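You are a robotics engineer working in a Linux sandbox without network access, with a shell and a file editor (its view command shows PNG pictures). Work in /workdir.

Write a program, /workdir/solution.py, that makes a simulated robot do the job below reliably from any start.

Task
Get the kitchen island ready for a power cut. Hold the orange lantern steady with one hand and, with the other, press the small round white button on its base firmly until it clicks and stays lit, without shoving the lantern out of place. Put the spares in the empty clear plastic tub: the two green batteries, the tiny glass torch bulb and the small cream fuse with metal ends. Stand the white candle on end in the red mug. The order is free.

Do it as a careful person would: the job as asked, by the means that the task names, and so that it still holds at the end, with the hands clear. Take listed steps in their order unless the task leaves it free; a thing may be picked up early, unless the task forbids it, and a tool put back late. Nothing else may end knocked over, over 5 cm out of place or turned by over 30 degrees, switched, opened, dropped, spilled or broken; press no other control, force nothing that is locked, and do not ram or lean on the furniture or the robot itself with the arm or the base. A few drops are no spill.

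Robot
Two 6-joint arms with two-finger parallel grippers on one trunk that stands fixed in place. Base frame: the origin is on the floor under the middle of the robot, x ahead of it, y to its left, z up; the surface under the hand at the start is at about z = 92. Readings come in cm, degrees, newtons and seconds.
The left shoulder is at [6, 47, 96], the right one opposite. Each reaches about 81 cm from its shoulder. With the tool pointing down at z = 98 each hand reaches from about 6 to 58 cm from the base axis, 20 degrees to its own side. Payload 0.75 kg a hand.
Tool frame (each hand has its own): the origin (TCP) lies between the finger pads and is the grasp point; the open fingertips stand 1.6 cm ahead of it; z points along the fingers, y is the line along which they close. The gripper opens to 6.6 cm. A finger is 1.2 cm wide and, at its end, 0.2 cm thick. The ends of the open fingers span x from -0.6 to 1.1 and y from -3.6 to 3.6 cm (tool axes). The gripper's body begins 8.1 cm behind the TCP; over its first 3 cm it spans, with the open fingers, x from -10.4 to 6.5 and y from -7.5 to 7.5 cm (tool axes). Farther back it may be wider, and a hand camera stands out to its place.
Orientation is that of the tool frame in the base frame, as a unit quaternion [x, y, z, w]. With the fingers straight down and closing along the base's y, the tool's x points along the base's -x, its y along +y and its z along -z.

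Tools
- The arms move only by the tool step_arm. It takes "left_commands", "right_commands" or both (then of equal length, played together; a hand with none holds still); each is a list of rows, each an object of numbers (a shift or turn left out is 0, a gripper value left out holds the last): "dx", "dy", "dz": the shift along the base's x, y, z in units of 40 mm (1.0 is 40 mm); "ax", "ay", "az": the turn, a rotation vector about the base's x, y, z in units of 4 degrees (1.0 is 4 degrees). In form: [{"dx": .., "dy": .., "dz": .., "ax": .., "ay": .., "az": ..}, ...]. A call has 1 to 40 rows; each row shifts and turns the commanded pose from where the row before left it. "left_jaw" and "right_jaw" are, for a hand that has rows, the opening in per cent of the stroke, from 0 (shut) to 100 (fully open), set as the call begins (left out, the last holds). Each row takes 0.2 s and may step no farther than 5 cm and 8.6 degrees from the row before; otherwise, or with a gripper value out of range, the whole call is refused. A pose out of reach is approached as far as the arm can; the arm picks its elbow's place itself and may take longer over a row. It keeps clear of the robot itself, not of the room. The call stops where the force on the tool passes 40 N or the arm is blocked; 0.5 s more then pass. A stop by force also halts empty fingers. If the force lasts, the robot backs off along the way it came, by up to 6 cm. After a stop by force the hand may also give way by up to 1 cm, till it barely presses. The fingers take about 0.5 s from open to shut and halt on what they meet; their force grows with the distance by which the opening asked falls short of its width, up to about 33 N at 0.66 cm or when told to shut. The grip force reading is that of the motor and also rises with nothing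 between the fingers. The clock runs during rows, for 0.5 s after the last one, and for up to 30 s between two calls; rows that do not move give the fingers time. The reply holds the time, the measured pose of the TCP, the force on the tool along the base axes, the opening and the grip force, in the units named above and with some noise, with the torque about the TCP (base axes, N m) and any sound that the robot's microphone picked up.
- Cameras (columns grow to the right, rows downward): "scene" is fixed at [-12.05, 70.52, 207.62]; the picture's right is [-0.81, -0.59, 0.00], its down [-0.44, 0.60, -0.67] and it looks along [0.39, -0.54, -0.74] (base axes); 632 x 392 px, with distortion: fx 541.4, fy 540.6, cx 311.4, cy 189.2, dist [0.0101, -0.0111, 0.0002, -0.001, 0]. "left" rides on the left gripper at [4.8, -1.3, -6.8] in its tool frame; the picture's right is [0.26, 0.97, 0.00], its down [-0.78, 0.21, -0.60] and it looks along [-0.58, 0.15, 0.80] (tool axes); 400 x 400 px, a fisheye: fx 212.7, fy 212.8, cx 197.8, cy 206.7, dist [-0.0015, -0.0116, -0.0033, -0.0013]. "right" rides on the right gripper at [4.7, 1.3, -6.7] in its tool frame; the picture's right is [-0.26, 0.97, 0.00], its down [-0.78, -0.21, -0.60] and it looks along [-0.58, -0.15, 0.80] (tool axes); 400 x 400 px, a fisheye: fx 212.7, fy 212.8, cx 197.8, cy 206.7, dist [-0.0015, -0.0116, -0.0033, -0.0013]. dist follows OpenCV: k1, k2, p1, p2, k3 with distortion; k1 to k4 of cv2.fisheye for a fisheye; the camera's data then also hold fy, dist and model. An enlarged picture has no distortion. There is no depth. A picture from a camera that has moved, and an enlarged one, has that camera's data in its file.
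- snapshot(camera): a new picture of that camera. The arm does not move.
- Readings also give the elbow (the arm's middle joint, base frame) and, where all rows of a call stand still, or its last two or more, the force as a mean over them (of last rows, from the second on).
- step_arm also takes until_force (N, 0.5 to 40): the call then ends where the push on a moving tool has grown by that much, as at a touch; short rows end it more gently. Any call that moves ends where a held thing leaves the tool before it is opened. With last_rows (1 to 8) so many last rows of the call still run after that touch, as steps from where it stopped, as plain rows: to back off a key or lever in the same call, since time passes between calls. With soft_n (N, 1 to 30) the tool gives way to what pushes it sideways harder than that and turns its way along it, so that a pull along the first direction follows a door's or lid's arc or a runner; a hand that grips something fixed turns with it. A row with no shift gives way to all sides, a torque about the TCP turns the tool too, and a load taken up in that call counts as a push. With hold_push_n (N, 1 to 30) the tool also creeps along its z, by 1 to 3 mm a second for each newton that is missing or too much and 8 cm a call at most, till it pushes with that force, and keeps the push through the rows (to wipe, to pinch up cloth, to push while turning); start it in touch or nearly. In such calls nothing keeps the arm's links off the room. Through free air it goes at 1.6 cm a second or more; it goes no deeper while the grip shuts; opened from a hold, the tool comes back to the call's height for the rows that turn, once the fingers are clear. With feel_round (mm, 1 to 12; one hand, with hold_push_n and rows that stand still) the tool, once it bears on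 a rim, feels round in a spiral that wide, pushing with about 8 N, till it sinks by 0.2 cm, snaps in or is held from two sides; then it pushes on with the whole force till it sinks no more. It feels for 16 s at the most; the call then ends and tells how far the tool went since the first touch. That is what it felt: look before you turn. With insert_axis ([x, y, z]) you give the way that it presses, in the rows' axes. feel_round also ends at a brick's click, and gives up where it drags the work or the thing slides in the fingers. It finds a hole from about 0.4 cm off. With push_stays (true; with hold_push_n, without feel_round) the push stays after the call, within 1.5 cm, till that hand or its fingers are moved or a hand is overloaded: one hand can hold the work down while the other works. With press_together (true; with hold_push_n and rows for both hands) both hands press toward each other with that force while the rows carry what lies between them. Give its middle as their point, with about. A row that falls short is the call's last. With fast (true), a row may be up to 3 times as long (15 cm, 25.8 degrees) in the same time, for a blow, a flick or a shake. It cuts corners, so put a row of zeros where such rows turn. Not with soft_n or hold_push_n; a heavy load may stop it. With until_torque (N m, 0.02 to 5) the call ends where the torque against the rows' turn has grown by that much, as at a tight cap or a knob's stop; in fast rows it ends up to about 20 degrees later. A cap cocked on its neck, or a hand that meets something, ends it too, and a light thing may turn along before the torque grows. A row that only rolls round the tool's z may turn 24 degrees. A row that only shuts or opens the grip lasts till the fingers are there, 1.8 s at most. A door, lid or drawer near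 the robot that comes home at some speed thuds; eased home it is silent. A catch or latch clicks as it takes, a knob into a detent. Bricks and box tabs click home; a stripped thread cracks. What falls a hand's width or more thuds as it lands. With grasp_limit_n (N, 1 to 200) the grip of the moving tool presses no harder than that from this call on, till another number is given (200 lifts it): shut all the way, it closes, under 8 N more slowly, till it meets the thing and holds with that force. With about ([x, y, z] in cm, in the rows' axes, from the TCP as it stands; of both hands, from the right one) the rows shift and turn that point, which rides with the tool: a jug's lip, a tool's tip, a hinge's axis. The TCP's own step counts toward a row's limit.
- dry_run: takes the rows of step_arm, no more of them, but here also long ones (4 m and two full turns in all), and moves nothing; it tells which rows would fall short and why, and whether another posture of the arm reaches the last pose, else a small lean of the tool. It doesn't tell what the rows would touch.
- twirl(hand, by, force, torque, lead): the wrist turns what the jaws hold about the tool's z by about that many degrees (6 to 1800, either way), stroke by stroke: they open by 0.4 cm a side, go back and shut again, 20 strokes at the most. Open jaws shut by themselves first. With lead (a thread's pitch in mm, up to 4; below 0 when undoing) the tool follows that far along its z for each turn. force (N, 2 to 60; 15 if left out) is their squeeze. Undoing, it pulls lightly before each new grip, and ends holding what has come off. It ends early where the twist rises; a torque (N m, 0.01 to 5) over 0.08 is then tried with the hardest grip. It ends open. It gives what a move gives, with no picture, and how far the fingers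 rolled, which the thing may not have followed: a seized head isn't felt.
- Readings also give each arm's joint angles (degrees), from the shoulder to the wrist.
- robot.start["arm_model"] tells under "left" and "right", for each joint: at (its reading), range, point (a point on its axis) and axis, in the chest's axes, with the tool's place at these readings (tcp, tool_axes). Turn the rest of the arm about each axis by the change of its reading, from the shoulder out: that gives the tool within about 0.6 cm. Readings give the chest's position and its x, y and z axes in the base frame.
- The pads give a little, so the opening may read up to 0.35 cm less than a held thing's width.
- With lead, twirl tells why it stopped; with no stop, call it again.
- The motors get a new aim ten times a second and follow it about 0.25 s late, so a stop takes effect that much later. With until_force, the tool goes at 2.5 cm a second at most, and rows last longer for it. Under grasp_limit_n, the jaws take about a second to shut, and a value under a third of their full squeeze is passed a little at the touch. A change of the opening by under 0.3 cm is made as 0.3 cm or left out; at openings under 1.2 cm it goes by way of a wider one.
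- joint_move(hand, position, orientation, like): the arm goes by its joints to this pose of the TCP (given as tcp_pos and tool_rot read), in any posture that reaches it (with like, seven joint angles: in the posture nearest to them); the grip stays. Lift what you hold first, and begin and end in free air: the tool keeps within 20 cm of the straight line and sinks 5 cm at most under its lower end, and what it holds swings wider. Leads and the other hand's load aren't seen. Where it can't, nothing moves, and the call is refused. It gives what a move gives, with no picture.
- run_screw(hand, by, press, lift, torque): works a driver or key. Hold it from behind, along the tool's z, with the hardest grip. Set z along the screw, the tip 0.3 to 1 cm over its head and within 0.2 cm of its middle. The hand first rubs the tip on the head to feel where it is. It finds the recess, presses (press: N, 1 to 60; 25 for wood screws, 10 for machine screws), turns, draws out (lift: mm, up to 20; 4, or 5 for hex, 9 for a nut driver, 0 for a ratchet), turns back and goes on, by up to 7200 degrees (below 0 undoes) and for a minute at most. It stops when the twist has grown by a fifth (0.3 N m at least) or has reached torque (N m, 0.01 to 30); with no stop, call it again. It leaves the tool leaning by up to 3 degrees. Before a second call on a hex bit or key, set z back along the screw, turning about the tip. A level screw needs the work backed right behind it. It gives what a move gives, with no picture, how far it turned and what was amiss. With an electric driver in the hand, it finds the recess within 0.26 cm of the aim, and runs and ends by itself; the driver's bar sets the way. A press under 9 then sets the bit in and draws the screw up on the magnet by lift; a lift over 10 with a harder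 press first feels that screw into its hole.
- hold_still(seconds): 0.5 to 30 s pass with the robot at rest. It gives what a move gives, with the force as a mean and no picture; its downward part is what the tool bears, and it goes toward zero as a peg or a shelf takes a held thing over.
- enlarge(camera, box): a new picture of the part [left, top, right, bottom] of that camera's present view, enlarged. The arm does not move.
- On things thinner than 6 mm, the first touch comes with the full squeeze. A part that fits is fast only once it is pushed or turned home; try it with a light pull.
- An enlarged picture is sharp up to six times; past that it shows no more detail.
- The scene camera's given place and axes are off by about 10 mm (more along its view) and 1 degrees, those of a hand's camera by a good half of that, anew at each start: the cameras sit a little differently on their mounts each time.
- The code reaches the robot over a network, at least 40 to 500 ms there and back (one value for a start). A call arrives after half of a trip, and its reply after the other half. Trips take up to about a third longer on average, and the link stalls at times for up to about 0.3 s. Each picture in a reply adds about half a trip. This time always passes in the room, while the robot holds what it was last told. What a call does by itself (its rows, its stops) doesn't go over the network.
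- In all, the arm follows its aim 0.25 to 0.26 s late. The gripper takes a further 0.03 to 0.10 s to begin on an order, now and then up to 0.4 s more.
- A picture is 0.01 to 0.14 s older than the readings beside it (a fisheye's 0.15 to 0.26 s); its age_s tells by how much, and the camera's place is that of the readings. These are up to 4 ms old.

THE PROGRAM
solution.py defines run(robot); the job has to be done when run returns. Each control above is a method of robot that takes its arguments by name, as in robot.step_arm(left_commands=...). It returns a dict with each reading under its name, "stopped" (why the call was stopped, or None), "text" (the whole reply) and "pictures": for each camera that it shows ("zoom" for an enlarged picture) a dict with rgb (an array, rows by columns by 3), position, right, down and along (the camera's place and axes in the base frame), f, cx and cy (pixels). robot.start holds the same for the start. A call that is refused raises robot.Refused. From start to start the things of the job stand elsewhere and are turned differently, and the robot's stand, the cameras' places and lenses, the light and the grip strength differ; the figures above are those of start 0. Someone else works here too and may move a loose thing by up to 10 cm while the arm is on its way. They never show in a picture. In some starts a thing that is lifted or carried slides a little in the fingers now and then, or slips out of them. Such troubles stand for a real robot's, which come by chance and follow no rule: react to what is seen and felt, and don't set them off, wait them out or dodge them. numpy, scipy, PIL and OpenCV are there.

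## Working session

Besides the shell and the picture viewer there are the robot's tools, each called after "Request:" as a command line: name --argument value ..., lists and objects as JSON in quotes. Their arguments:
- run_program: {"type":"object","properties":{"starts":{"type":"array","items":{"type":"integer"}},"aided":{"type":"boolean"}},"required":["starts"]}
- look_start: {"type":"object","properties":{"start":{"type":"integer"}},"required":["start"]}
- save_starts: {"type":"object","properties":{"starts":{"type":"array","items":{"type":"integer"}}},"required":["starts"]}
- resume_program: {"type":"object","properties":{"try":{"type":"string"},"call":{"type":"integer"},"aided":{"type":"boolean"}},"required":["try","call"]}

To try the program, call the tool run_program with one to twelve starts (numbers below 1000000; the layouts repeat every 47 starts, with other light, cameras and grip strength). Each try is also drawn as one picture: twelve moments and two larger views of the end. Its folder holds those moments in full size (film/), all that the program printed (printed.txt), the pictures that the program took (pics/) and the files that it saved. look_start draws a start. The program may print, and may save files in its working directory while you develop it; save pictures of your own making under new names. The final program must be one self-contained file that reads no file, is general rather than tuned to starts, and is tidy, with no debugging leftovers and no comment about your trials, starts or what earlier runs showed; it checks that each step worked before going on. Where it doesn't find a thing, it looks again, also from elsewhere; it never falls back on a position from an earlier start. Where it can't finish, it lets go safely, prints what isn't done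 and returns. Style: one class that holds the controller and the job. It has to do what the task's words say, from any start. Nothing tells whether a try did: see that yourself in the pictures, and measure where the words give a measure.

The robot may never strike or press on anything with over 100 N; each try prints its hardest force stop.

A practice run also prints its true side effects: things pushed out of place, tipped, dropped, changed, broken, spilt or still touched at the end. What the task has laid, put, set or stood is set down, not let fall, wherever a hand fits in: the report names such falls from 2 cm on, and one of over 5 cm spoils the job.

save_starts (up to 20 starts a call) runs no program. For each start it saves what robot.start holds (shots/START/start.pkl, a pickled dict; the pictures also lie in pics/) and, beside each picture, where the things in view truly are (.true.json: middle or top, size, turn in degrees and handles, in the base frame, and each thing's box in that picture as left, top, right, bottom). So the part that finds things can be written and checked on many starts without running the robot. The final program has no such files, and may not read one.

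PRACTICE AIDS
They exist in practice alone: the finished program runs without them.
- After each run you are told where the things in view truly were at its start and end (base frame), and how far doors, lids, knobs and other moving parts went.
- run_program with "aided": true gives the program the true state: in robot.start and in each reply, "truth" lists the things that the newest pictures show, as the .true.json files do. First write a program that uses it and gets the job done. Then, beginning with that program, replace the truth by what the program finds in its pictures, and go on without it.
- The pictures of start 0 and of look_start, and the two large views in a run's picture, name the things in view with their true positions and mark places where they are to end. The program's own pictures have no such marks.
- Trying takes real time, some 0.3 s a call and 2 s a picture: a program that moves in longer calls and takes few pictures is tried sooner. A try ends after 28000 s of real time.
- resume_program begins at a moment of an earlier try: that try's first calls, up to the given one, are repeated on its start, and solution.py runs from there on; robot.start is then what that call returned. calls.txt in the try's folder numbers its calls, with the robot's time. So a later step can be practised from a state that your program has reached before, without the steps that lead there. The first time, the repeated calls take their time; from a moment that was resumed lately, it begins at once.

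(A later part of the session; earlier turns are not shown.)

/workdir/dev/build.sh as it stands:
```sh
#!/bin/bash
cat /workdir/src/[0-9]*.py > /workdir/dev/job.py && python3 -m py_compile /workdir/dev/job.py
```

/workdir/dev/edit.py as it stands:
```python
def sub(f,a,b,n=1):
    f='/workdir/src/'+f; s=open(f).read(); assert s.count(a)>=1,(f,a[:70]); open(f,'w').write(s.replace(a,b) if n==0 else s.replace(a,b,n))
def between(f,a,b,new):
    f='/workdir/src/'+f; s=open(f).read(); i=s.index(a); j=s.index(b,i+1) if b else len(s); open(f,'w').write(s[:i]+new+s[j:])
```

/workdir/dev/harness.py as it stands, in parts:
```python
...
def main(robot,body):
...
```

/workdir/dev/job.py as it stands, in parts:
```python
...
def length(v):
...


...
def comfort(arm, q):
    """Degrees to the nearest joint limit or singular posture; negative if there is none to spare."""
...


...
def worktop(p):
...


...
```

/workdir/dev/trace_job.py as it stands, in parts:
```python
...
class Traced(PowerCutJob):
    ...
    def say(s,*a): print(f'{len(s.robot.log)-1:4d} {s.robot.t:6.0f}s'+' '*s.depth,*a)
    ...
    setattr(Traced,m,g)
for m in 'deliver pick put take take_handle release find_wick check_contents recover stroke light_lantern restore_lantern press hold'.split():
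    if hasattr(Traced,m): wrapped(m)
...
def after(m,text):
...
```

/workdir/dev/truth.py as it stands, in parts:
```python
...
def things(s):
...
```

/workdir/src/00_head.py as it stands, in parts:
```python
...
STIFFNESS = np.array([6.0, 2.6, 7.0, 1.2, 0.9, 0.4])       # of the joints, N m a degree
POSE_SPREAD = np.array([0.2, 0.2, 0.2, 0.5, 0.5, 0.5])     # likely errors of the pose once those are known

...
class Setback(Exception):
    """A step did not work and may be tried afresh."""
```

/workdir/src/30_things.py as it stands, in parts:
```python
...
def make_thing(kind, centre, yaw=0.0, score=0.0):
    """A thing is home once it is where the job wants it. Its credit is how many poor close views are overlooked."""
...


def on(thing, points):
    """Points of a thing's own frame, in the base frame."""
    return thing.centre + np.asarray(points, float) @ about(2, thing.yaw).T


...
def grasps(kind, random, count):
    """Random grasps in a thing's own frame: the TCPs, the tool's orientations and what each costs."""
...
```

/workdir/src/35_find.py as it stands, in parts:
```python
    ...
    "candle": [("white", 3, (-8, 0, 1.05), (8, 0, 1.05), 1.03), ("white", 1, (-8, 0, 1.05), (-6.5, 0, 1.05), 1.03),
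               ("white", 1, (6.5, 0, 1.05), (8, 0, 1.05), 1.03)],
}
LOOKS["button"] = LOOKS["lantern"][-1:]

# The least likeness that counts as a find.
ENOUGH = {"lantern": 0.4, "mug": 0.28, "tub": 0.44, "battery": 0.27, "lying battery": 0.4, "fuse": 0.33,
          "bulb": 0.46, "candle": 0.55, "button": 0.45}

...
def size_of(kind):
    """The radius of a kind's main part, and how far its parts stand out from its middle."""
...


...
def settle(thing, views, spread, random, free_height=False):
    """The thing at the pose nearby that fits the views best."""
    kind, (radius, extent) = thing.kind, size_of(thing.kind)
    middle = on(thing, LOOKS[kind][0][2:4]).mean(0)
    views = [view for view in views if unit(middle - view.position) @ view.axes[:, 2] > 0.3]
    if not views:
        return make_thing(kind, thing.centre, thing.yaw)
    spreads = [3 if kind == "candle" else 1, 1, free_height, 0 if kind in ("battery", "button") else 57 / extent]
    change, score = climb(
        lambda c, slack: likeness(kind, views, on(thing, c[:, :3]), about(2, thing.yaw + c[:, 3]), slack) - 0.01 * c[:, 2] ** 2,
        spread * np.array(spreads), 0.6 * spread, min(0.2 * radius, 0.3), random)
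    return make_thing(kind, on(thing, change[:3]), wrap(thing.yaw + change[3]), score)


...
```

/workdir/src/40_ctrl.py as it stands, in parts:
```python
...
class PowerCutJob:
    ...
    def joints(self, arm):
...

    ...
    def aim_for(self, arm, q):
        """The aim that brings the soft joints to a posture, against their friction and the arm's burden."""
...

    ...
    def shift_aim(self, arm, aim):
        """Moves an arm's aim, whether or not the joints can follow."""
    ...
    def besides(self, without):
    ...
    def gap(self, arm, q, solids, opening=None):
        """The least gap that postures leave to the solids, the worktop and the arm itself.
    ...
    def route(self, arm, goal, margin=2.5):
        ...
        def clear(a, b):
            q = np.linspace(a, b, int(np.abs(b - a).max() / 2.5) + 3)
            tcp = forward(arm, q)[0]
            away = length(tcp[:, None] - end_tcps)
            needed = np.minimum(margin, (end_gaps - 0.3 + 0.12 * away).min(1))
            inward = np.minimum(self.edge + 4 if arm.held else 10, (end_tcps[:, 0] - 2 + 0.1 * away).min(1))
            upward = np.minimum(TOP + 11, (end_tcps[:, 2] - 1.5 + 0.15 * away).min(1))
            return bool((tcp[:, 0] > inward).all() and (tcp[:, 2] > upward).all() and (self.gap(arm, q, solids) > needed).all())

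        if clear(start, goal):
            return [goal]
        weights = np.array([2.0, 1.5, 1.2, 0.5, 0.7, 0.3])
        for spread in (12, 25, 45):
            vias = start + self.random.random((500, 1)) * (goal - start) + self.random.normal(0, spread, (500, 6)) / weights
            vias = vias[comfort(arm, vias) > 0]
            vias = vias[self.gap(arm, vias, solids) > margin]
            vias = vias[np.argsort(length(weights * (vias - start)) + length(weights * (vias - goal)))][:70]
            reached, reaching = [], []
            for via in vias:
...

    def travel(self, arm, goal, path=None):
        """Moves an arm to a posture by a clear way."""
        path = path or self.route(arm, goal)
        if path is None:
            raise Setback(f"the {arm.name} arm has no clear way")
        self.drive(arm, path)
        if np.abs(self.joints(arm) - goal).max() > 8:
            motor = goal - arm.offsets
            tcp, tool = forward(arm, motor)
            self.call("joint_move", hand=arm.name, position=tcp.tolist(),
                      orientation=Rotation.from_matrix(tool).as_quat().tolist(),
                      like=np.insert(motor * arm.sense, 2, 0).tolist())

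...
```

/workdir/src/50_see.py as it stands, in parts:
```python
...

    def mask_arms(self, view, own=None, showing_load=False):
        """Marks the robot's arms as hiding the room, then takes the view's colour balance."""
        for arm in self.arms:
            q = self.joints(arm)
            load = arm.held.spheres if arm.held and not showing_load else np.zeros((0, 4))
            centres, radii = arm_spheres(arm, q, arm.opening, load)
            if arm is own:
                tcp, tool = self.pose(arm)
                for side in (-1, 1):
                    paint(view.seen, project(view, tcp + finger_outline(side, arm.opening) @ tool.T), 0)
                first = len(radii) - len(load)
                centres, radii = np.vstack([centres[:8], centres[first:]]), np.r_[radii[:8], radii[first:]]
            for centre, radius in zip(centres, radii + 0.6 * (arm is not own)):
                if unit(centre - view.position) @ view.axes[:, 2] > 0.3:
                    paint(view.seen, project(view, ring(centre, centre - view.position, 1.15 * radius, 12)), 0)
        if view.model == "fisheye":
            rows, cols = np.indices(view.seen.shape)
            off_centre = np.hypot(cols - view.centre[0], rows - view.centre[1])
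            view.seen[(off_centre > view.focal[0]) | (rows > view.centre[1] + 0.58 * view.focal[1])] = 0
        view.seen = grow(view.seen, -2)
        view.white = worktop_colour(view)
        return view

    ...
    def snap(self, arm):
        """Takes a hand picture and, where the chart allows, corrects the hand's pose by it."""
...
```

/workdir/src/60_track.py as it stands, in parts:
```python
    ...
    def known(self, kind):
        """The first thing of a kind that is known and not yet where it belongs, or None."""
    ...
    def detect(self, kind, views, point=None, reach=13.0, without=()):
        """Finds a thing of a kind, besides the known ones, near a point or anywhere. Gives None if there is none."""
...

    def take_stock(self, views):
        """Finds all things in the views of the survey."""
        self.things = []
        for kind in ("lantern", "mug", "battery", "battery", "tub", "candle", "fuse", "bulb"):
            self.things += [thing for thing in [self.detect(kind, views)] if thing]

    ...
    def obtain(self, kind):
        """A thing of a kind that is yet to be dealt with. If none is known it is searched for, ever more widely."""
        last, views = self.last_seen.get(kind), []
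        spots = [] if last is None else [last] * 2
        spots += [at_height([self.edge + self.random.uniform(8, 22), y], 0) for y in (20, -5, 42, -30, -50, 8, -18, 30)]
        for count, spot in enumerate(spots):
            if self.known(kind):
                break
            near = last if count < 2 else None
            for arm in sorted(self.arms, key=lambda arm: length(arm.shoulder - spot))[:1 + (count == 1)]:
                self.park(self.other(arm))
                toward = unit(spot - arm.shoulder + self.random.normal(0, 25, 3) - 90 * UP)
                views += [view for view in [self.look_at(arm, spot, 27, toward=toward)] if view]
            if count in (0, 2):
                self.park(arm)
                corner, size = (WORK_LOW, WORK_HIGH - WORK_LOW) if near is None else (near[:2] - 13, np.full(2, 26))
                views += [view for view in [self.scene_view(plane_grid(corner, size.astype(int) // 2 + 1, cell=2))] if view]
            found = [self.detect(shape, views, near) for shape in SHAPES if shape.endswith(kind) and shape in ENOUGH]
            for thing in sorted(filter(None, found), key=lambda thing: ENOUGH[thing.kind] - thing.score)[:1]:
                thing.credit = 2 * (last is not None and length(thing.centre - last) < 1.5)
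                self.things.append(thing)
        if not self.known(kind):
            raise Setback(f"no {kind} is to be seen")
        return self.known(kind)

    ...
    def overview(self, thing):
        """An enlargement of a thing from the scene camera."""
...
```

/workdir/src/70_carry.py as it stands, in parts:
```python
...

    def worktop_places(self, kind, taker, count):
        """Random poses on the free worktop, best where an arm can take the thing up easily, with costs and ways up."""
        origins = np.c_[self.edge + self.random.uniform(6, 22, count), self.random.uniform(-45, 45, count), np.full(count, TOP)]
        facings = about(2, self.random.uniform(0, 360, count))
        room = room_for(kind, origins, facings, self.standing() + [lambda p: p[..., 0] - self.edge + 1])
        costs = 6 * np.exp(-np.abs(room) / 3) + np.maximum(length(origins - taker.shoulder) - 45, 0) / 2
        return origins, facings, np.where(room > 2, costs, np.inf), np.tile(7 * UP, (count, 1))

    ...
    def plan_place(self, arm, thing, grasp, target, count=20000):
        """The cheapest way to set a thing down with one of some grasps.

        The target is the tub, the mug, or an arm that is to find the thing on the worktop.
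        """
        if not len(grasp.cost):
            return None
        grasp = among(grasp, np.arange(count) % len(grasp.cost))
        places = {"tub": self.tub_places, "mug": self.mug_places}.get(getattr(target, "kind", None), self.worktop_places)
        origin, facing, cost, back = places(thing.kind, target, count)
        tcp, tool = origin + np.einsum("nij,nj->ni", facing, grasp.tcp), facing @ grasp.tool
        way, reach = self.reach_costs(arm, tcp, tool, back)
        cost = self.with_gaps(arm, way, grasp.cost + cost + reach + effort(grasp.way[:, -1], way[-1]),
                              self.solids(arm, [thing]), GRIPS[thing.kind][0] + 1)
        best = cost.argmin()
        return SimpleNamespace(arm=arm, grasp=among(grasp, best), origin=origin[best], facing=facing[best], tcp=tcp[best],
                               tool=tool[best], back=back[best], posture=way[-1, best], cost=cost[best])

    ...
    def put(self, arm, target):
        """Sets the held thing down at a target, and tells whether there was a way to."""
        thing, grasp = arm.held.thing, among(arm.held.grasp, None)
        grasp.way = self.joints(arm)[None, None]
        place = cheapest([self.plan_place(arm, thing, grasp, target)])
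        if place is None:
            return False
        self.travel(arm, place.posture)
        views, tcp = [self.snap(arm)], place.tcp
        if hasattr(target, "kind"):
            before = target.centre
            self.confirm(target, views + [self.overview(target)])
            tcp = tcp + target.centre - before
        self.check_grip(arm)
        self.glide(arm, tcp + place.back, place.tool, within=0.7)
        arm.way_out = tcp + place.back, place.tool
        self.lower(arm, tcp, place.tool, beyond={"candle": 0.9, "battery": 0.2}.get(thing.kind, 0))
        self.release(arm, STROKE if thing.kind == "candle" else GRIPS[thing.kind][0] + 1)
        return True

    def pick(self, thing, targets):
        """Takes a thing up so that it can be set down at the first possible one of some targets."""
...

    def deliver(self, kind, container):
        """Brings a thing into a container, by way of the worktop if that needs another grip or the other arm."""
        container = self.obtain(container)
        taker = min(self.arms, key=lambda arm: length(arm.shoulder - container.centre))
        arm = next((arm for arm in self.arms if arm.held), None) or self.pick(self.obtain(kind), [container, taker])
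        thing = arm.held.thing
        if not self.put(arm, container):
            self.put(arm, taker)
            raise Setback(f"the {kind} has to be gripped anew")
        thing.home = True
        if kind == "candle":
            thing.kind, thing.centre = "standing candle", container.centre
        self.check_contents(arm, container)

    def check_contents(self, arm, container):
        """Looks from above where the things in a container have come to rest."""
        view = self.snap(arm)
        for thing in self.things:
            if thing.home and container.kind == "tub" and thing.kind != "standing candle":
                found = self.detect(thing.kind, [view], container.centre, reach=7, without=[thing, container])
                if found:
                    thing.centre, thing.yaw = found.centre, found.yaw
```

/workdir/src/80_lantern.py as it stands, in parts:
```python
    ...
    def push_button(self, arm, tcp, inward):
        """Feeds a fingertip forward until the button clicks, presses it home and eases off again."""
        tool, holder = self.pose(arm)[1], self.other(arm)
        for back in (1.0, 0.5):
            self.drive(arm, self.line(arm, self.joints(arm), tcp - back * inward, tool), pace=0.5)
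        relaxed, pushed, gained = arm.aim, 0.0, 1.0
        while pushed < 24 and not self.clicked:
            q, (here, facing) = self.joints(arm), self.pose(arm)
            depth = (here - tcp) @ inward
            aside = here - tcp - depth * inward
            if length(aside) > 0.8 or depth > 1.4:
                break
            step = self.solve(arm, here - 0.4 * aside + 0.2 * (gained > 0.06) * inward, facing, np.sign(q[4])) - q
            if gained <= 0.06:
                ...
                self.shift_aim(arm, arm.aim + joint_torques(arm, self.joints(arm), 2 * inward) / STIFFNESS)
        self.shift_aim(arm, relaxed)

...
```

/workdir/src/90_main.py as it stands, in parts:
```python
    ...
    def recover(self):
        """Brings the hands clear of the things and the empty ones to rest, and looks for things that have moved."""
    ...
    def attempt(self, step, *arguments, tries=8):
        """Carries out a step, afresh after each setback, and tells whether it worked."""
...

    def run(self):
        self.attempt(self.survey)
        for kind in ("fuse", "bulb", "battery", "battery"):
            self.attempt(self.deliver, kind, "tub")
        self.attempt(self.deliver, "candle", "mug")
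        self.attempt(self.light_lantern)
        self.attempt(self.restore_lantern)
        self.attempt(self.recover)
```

```bash
cd /workdir; cat dev/calls.py; python3 dev/calls.py runs/016_start4 left 73 94 | cut -c1-250
```

```text
import sys,pickle,numpy as np
np.set_printoptions(suppress=True,linewidth=200,precision=2)
log=pickle.load(open(sys.argv[1]+'/log.pkl','rb')); a=sys.argv[2]
for i in range(int(sys.argv[3]),int(sys.argv[4])):
    m,k,r=log[i]; rows=k.get(a+'_commands',[])
    d=4*np.array([[x.get(c,0) for c in('dx','dy','dz')] for x in rows]).sum(0) if rows else ''
    print(i,m[:5],len(rows),d,'->',np.array(r.get(a+'_tcp_pos',[])),np.array(r.get(a+'_ft_force',[])).round(0),r.get(a+'_width'),r.get('stopped') or '',r.get('heard') or '')
73 snaps 0  -> [] [] None  
74 step_ 4 [ 0.29 -0.78  0.17] -> [ 43.19 -13.45  96.95] [-8. 17.  5.] 0.0  
75 snaps 0  -> [] [] None  
76 step_ 4 [ 0.19 -0.45  0.03] -> [ 43.41 -13.89  97.04] [-7. 16.  4.] 0.0  
77 step_ 3 [ 0.15 -0.46 -0.07] -> [ 43.59 -14.33  96.97] [-7. 17.  4.] 0.0  
78 step_ 5 [ 0.06 -0.19 -0.  ] -> [ 43.6  -14.53  96.88] [-7. 17.  5.] 0.0  
79 step_ 5 [ 0.08 -0.18  0.03] -> [ 43.69 -14.74  96.91] [-8. 18.  5.] 0.0  
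80 step_ 5 [ 0.07 -0.18  0.02] -> [ 43.74 -14.83  96.87] [-8. 19.  4.] 0.0  
81 step_ 5 [ 0.07 -0.18  0.03] -> [ 43.84 -15.02  96.92] [-8. 21.  5.] 0.0  click
82 snaps 0  -> [] [] None  
83 step_ 5 [-0.1  -0.1   0.06] -> [ 43.91 -15.04  96.97] [-8. 20.  4.] 0.0  
84 snaps 0  -> [] [] None  
85 step_ 5 [-0.1  -0.1   0.06] -> [ 43.86 -15.14  97.02] [-6. 13.  5.] 0.0  
86 snaps 0  -> [] [] None  
87 step_ 5 [-0.1  -0.1   0.06] -> [ 43.85 -15.18  97.03] [-9. 21.  5.] 0.0  
88 snaps 0  -> [] [] None  
89 step_ 5 [ 0.01  1.03 -0.26] -> [ 43.54 -14.61  95.04] [  8. -15.  -8.] 0.0  
90 snaps 0  -> [] [] None  
91 step_ 9 [-1.01  3.24  3.43] -> [ 42.44 -11.59  98.25] [  9. -18.  -7.] 0.0  
92 step_ 2 [-0.09  0.18  1.86] -> [ 42.4  -11.48 100.06] [  6. -16.  -6.] 0.0  
93 hold_ 0  -> [ 42.4  -11.45 100.08] [  7. -14.  -7.] 0.0  
```

```bash
cd /workdir; PYTHONPATH=dev python3 - <<'E'
from edit import sub, between
# route: two growing trees
between('40_ctrl.py','''        if clear(start, goal):
            return [goal]''','''    def travel(''','''        def apart(a, b):
            return length(JOINT_WEIGHTS * (a - b))

        def link(paths, via):
            nearest = sorted(paths[1:], key=lambda path: apart(path[-1], via))[:2]
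            return next((path + [via] for path in paths[:1] + nearest if clear(path[-1], via)), None)

        if clear(start, goal):
            return [goal]
        outward, homeward = [[start]], [[goal]]
        for spread in (12, 25, 8, 45):
            share = np.clip(self.random.uniform(-0.2, 1.2, (500, 1)), 0, 1)
            vias = start + share * (goal - start) + self.random.normal(0, spread, (500, 6)) / JOINT_WEIGHTS
            vias = vias[comfort(arm, vias) > 0]
            vias = vias[self.gap(arm, vias, solids) > margin]
            for via in vias[np.argsort(apart(vias, start) + apart(vias, goal))][:50]:
                out, back = link(outward, via), link(homeward, via)
                if out and back:
                    return out[1:] + back[-2::-1]
                outward, homeward = outward + [out] * bool(out), homeward + [back] * bool(back)
        return None

''')
sub('00_head.py','''POSE_SPREAD =''','''JOINT_WEIGHTS = np.array([2.0, 1.5, 1.2, 0.5, 0.7, 0.3])   # how much each joint's turn sweeps
POSE_SPREAD =''')
# easing off
sub('80_lantern.py','relaxed, pushed, gained = arm.aim, 0.0, 1.0','pushed, gained = 0.0, 1.0')
sub('80_lantern.py','self.shift_aim(arm, relaxed)','self.shift_aim(arm, self.aim_for(arm, self.joints(arm)))')
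sub('35_find.py','"lantern": 0.4,','"lantern": 0.35,')
sub('35_find.py','''               ("white", 1, (6.5, 0, 1.05), (8, 0, 1.05), 1.03)],
''','''               ("white", 1, (6.5, 0, 1.05), (8, 0, 1.05), 1.03)],
    "standing candle": [("pale", 1, (0, 0, 6.5), (0, 0, 9.5), 1.03)],
''')
sub('35_find.py','"candle": 0.55, "button": 0.45}','"candle": 0.55, "standing candle": 0.25, "button": 0.45}')
sub('35_find.py','0 if kind in ("battery", "button") else','0 if kind in ("battery", "standing candle", "button") else')
sub('50_see.py','def mask_arms(self, view, own=None, showing_load=False):','def mask_arms(self, view, own=None):')
sub('50_see.py','if arm.held and not showing_load else','if arm.held else')
sub('60_track.py','''    def take_stock(''','''    def sight(self, kind, views, point, **options):
        """Like detect, but finds a battery whether it stands or lies."""
        shapes = ("battery", "lying battery") if kind.endswith("battery") else (kind,)
        found = [self.detect(shape, views, point, **options) for shape in shapes]
        return max(filter(None, found), key=lambda thing: thing.score - ENOUGH[thing.kind], default=None)

    def take_stock(''')
between('60_track.py','''            found = [self.detect(shape, views, near)''','''        if not self.known(kind):
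            raise''','''            thing = self.sight(kind, views, near)
            if thing:
                thing.credit = 2 * (last is not None and length(thing.centre - last) < 1.5)
                self.things.append(thing)
''')
# worktop as a target
between('70_carry.py','    def worktop_places(','        origins = np.c_[self.edge +','''    def worktop_places(self, kind, worktop, count):
        """Random poses on the free worktop, what each costs and the way up from it."""
''')
sub('70_carry.py','length(origins - taker.shoulder)','length(origins - worktop.centre)')
sub('70_carry.py','''        """The cheapest way to set a thing down with one of some grasps.

        The target is the tub, the mug, or an arm that is to find the thing on the worktop.
        """''','''        """The cheapest way to set a thing down with one of some grasps: in the tub, in the mug or on the worktop."""''')
sub('70_carry.py','''{"tub": self.tub_places, "mug": self.mug_places}.get(getattr(target, "kind", None), self.worktop_places)''','''{"tub": self.tub_places, "mug": self.mug_places, "worktop": self.worktop_places}[target.kind]''')
sub('70_carry.py','if hasattr(target, "kind"):','if target.kind != "worktop":')
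sub('30_things.py','''def on(thing, points):''','''def worktop_before(arm):
    """The part of the worktop that an arm reaches easily, as a target for setting things down."""
    return make_thing("worktop", arm.shoulder)


def on(thing, points):''')
between('70_carry.py','    def deliver(',None,'''    def deliver(self, kind, container):
        """Brings a thing into a container, by way of the worktop if that needs another grip or the other arm."""
        container = self.obtain(container)
        nearby = worktop_before(min(self.arms, key=lambda arm: length(arm.shoulder - container.centre)))
        arm = next((arm for arm in self.arms if arm.held), None) or self.pick(self.obtain(kind), [container, nearby])
        thing = arm.held.thing
        if not self.put(arm, container):
            self.put(arm, nearby)
            raise Setback(f"the {kind} has to be gripped anew")
        thing.home = True
        if kind == "candle":
            thing.kind, thing.centre = "standing candle", container.centre
        self.check_delivery(arm, thing, container)

    def shows_inside(self, thing, container, view):
        """Whether a view shows a thing in its container. Notes where it has come to rest."""
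        found = self.sight(thing.kind, [view], container.centre, reach=size_of(container.kind)[0] + 1.5, without=[thing, container])
        if found:
            thing.kind, thing.centre, thing.yaw = found.kind, found.centre, found.yaw
        return bool(found)

    def check_delivery(self, arm, thing, container):
        """Looks for a thing that was let go of in a container. It is a setback if it shows beside that instead."""
        views = [self.snap(arm), self.overview(container)]
        for other in self.besides([thing]):
            if other.home and length(other.centre - container.centre) < 6:
                self.shows_inside(other, container, views[0])
        if any(self.shows_inside(thing, container, view) for view in views):
            return
        stray = self.sight(thing.kind.split()[-1], views, container.centre)
        if stray and stray.score > 1.2 * ENOUGH[stray.kind]:
            self.things = self.besides([thing]) + [stray]
            raise Setback(f"the {stray.kind} lies beside the {container.kind}")

    def unload(self):
        """Sets down on the worktop whatever the hands still hold."""
        for arm in self.arms:
            if arm.held and not self.put(arm, worktop_before(arm)):
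                raise Setback(f"there is no room for the {arm.held.thing.kind}")
''')
between('90_main.py','    def run(self):',None,'''    def run(self):
        """Does the whole job, comes back once to the steps that failed, and prints what is not done."""
        steps = [("the fuse is not in the tub", self.deliver, "fuse", "tub"),
                 ("the bulb is not in the tub", self.deliver, "bulb", "tub"),
                 ("a battery is not in the tub", self.deliver, "battery", "tub"),
                 ("a battery is not in the tub", self.deliver, "battery", "tub"),
                 ("the candle is not in the mug", self.deliver, "candle", "mug"),
                 ("the lantern is not lit", self.light_lantern),
                 ("the lantern is not as it stood", self.restore_lantern)]
        if self.attempt(self.survey, tries=3):
            for _ in range(2):
                steps = [step for step in steps if not (self.attempt(self.unload) and self.attempt(*step[1:]))]
                steps += [("the lantern is not as it stood", self.restore_lantern)] * 0
        self.attempt(self.unload)
        for step in steps:
            print(f"Not done: {step[0]}.")
''')
E
cat src/90_main.py
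```

```text
    # -- the job as a whole

    def recover(self):
        """Brings the hands clear of the things and the empty ones to rest, and looks for things that have moved."""
        self.call("hold_still", seconds=1.0)
        for arm in sorted(self.arms, key=lambda arm: arm.held is not None):
            self.check_grip(arm)
            if arm.held and arm.held.thing.kind == "lantern":
                self.let_go_of_handle(arm)
            self.withdraw(arm)
        for arm in self.arms:
            if not arm.held:
                self.park(arm)
        self.review()

    def attempt(self, step, *arguments, tries=8):
        """Carries out a step, afresh after each setback, and tells whether it worked."""
        for _ in range(tries):
            try:
                if self.things:
                    self.recover()
                step(*arguments)
                return True
            except (Setback, self.robot.Refused) as trouble:
                print(f"Setback: {trouble}.")
        return False

    def run(self):
        """Does the whole job, comes back once to the steps that failed, and prints what is not done."""
        steps = [("the fuse is not in the tub", self.deliver, "fuse", "tub"),
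                 ("the bulb is not in the tub", self.deliver, "bulb", "tub"),
                 ("a battery is not in the tub", self.deliver, "battery", "tub"),
                 ("a battery is not in the tub", self.deliver, "battery", "tub"),
                 ("the candle is not in the mug", self.deliver, "candle", "mug"),
                 ("the lantern is not lit", self.light_lantern),
                 ("the lantern is not as it stood", self.restore_lantern)]
        if self.attempt(self.survey, tries=3):
            for _ in range(2):
                steps = [step for step in steps if not (self.attempt(self.unload) and self.attempt(*step[1:]))]
                steps += [("the lantern is not as it stood", self.restore_lantern)] * 0
        self.attempt(self.unload)
        for step in steps:
            print(f"Not done: {step[0]}.")
```

```bash
cd /workdir; PYTHONPATH=dev python3 - <<'E'
from edit import sub, between
between('90_main.py','    def attempt(',None,'''    def attempt(self, step, *arguments, tries=7):
        """Carries out a step, afresh after each setback, and tells whether it worked."""
        for _ in range(tries):
            try:
                if self.things:
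                    self.recover()
                step(*arguments)
                return True
            except Exception as trouble:
                self.report(trouble)
        return False

    def report(self, trouble):
        print(f"Setback: {trouble}.")

    def run(self):
        """Does the whole job, comes back once to the steps that failed, and prints what is not done."""
        steps = {"put the fuse in the tub": (self.deliver, "fuse", "tub"),
                 "put the bulb in the tub": (self.deliver, "bulb", "tub"),
                 "put one battery in the tub": (self.deliver, "battery", "tub"),
                 "put the other battery in the tub": (self.deliver, "battery", "tub"),
                 "stand the candle in the mug": (self.deliver, "candle", "mug"),
                 "light the lantern": (self.light_lantern,)}
        undone = list(steps)
        if self.attempt(self.survey, tries=3):
            for name in 2 * undone:
                if name in undone and self.attempt(*steps[name]):
                    undone.remove(name)
                elif name in undone and not self.attempt(self.unload):
                    break
            for name, step in (("put the lantern back as it stood", self.restore_lantern), ("clear the hands", self.unload)):
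                if not self.attempt(step):
                    undone.append(name)
        print("Not done: " + "; ".join(undone) + "." if undone else "The job is done.")
''')
E
cat >> dev/trace_job.py <<'E'
def report(s,trouble):
    import traceback
    s.say('SETBACK',trouble)
    if not isinstance(trouble,(Setback,s.robot.Refused)): traceback.print_exc(file=sys.stdout)
Traced.report=report
after('shows_inside',lambda s,r,t,c,v:f'{t.kind} {r} {v.model}')
after('route',lambda s,r,arm,*a:'NONE' if r is None else len(r)>2 and f'{len(r)} legs')
E
sed -i 's/check_contents/check_delivery unload/' dev/trace_job.py
bash dev/build.sh; cat > dev/full.py <<'E'
import sys; sys.path.insert(0,'/workdir/dev')
import trace_job, harness
def run(robot): harness.main(robot, lambda r: trace_job.Traced(r).run())
E
cp dev/full.py solution.py; cat dev/feas.py; (time python3 dev/feas.py 6 7 9 29 14 19) 2>&1 | cut -c1-200
```

```text
import sys,pickle,time; sys.path.insert(0,'/workdir/dev')
from job import *
import truth,aid
np.set_printoptions(precision=1,suppress=True,linewidth=200)
class F(PowerCutJob):
    def joints(s,arm): return s.rest[arm.name]
def make(s):
    j=F(SimpleNamespace(start=pickle.load(open(f'/workdir/shots/{s}/start.pkl','rb')))); j.rest={a.name:j.rest_posture(a) for a in j.arms}
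    T=truth.things(s); j.things=aid.from_truth(T)
    dr=[t for t in T if 'drawer' in t['name'] and t.get('handles')]; gl=[t for t in T if t['name']=='juice glass']
    j.edge=pickle.load(open('/workdir/dev/edges.pkl','rb'))[s]
    return j
if __name__=='__main__':
  for s in map(int,sys.argv[1:]):
    j=make(s); t0=time.time()
    j.things=[t for t in j.things if t.kind in('lantern','tub','mug')]
    m=j.known('mug'); j.things.append(make_thing('standing candle',m.centre))
    L=j.known('lantern'); j.lantern_place=make_thing('lantern',L.centre,L.yaw)
    g=j.pressing_pose(L); t1=time.time()-t0; p=j.plan_press(g); out=''
    if g is not L:
        for n in range(8):
            if length(g.centre-L.centre)<0.1 and abs(wrap(g.yaw-L.yaw))<1: break
            sh=j.plan_shift(L,g); st=sh and cheapest(j.plan_stroke(a,L,sh) for a in j.arms)
            if not st: out+=' STUCK'; break
            out+=f' [{st.arm.name[0]} {st.last}/{len(sh.yaws)-1} lift{sh.lift} y{st.grasp.tool[2,1]:.1f} b{st.grasp.way[0,2]:.0f}]'; L.centre,L.yaw=sh.centres[st.last],sh.yaws[st.last]
    P=j.lantern_place
    print(f'{s:2d} e{j.edge:.0f} {t1:.0f}s L{P.centre[:2]}{P.yaw:.0f} shift {length(g.centre-P.centre):.1f} turn {wrap(g.yaw-P.yaw):.0f}',p and f'{p.presser.name} {p.cost:.1f} bend {p.posture[2]:.0f}/{p.grasp.way[0,2]:.0f}',out,flush=True)
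 6 e45 4s L[64.3 -9.8]-77 shift 0.0 turn -67 left 4.5 bend 77/54  [r 9/12 lift0 y1.0 b47] [r 3/3 lift0 y0.2 b53]
 7 e39 2s L[61.2  9. ]178 shift 1.9 turn 120 right 3.4 bend 84/55  [l 10/21 lift0 y-1.0 b48] [l 10/11 lift0 y-1.0 b49] [l 1/1 lift0 y-0.0 b49]
 9 e39 9s L[57.8 -8.6]4 shift 0.0 turn -121 left 2.7 bend 85/64  [r 12/21 lift0 y0.9 b49] [r 9/9 lift0 y0.9 b54]
29 e43 10s L[62.1 -1.6]-35 shift 0.0 turn -100 left 4.7 bend 93/45  STUCK
14 e30 3s L[ 58.  -26.7]176 shift 14.2 turn 64 left 4.0 bend 70/101  [r 15/15 lift2 y0.1 b87]
19 e34 3s L[ 54.1 -10.4]58 shift 7.3 turn -58 right 4.6 bend 123/54  [r 10/10 lift2 y0.5 b67]

real	0m41.987s
user	0m37.810s
sys	0m0.680s
```

Request:
run_program --starts '[4,14]' --aided true

```text
start 4: the program ran to its end; ended at 516 s after 283 calls; force stops 0; side effects: none; picture: runs/018_start4/film.png
truly, at the start (base frame, cm): wind-up lantern middle [48.1, -21.1, 105.4], turned 67.0 degrees; lantern switch middle [53.9, -23.6, 96.5], slid to -0.0 (shut 0.0, open 0.4); torch battery middle [36.6, 23.7, 95.0], turned -20.0 degrees; food tub middle [52.3, 9.0, 95.5], turned 0.0 degrees; torch battery middle [44.9, 37.2, 95.0], turned -37.0 degrees; torch bulb middle [33.9, -2.1, 92.6], turned -145.0 degrees; cartridge fuse middle [32.9, 11.6, 92.7], turned -102.0 degrees; household candle middle [33.6, -20.3, 93.0], turned 157.0 degrees; red mug middle [43.8, -39.0, 96.5], turned 107.0 degrees; lantern crank middle [51.6, -12.9, 95.5], turned to 0.0 degrees (shut 0.0, open 360.0); sugar cane stick middle [59.2, 48.0, 93.4], turned -176.0 degrees; juice glass middle [62.0, -28.0, 96.8], turned 90.0 degrees; sugar cane stick middle [62.8, 48.0, 93.4], turned -4.0 degrees; juice glass middle [63.0, -5.0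, 96.8], turned 90.0 degrees; juice glass middle [62.0, 30.0, 96.8], turned 90.0 degrees
truly, at the end (base frame, cm): wind-up lantern middle [48.1, -20.7, 105.4], turned 64.0 degrees; lantern switch middle [53.8, -23.5, 96.5], slid to -0.0 (shut 0.0, open 0.4); torch battery middle [50.8, 11.9, 95.4], turned -47.0 degrees; food tub middle [52.2, 9.1, 95.5], turned -1.0 degrees; torch battery middle [52.6, 6.4, 95.4], turned -62.0 degrees; torch bulb middle [54.5, 10.8, 93.0], turned -93.0 degrees; cartridge fuse middle [52.8, 9.2, 93.1], turned -89.0 degrees; household candle middle [44.6, -40.9, 100.6], turned -128.0 degrees; red mug middle [43.8, -39.0, 96.5], turned 107.0 degrees; sugar cane stick middle [59.2, 48.0, 93.4], turned -176.0 degrees
truly, parts that move: lantern switch slides from 0 (shut) to 4 (open) mm: -0 at the start, -0 to 4 on the way, -0 at the end; lantern crank turns from 0 (shut) to 360 (open) degrees: 0 at the start, 0 to 0 on the way, -0 at the end; cane mill crank turns from 0 (shut) to 360 (open) degrees: -0 at the start, -0 to -0 on the way, -0 at the end; island bowl cupboard right drawer slides from 0 (shut) to 300 (open) mm: 0 at the start, 0 to 0 on the way, 0 at the end; island gadget cupboard left drawer slides from 0 (shut) to 300 (open) mm: 0 at the start, 0 to 0 on the way, 0 at the end; island bowl cupboard left drawer slides from 0 (shut) to 300 (open) mm: 0 at the start, 0 to 0 on the way, 0 at the end; island gadget cupboard right drawer slides from 0 (shut) to 300 (open) mm: 0 at the start, 0 to 0 on the way, 0 at the end

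start 14: the program ran to its end; ended at 678 s after 378 calls; force stops 0; side effects: food tub was pushed out of place; picture: runs/018_start14/film.png
truly, at the start (base frame, cm): wind-up lantern middle [58.0, -26.7, 105.4], turned 176.0 degrees; lantern switch middle [58.5, -20.3, 96.5], slid to -0.0 (shut 0.0, open 0.4); torch battery middle [49.9, 19.1, 95.0], turned 27.0 degrees; food tub middle [46.5, -9.9, 95.5], turned -105.0 degrees; torch battery middle [46.4, 26.1, 95.0], turned -146.0 degrees; torch bulb middle [38.8, 0.4, 92.6], turned 2.0 degrees; cartridge fuse middle [44.9, 10.8, 92.7], turned -89.0 degrees; household candle middle [35.1, -44.7, 93.0], turned 150.0 degrees; red mug middle [51.9, -56.5, 96.5], turned -94.0 degrees; lantern crank middle [49.1, -26.0, 95.5], turned to 0.0 degrees (shut 0.0, open 360.0); sugar cane stick middle [59.2, 38.0, 93.4], turned -175.0 degrees; sugar cane stick middle [62.8, 38.0, 93.4], turned -4.0 degrees; juice glass middle [65.0, 60.0, 96.8], turned 90.0 degrees; juice glass middle [63.0, -15.0, 96.8], turned 90.0 degrees
truly, at the end (base frame, cm): wind-up lantern middle [57.9, -26.7, 105.4], turned 175.0 degrees; lantern switch middle [58.4, -20.4, 96.5], slid to -0.0 (shut 0.0, open 0.4); torch battery middle [47.9, 3.8, 95.0], turned 22.0 degrees; food tub middle [45.4, -3.5, 95.5], turned -100.0 degrees; torch battery middle [44.3, -2.1, 95.4], turned 134.0 degrees; cartridge fuse middle [42.7, -7.0, 93.1], turned -102.0 degrees; household candle middle [52.2, -54.8, 100.6], turned -125.0 degrees; red mug middle [51.9, -56.5, 96.5], turned -94.0 degrees; lantern crank middle [49.1, -26.0, 95.5], turned to 0.2 degrees (shut 0.0, open 360.0); sugar cane stick middle [59.2, 38.0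, 93.4], turned -175.0 degrees; juice glass middle [62.0, -38.0, 96.8], turned 90.0 degrees
truly, parts that move: lantern switch slides from 0 (shut) to 4 (open) mm: -0 at the start, -0 to 4 on the way, -0 at the end; lantern crank turns from 0 (shut) to 360 (open) degrees: 0 at the start, 0 to 0.2 on the way, 0.2 at the end; island bowl cupboard left drawer slides from 0 (shut) to 300 (open) mm: 0 at the start, 0 to 0 on the way, 0 at the end; island bowl cupboard right drawer slides from 0 (shut) to 300 (open) mm: 0 at the start, 0 to 0 on the way, 0 at the end; island gadget cupboard left drawer slides from 0 (shut) to 300 (open) mm: 0 at the start, 0 to 0 on the way, 0 at the end; island gadget cupboard right drawer slides from 0 (shut) to 300 (open) mm: 0 at the start, 0 to 0 on the way, 0 at the end; kitchen scale tare button slides from 0 (shut) to 2 (open) mm: -0 at the start, -0 to -0 on the way, -0 at the end; citrus press lever turns from 0 (shut) to 80 (open) degrees: -0 at the start, -0 to -0 on the way, -0 at the end
```

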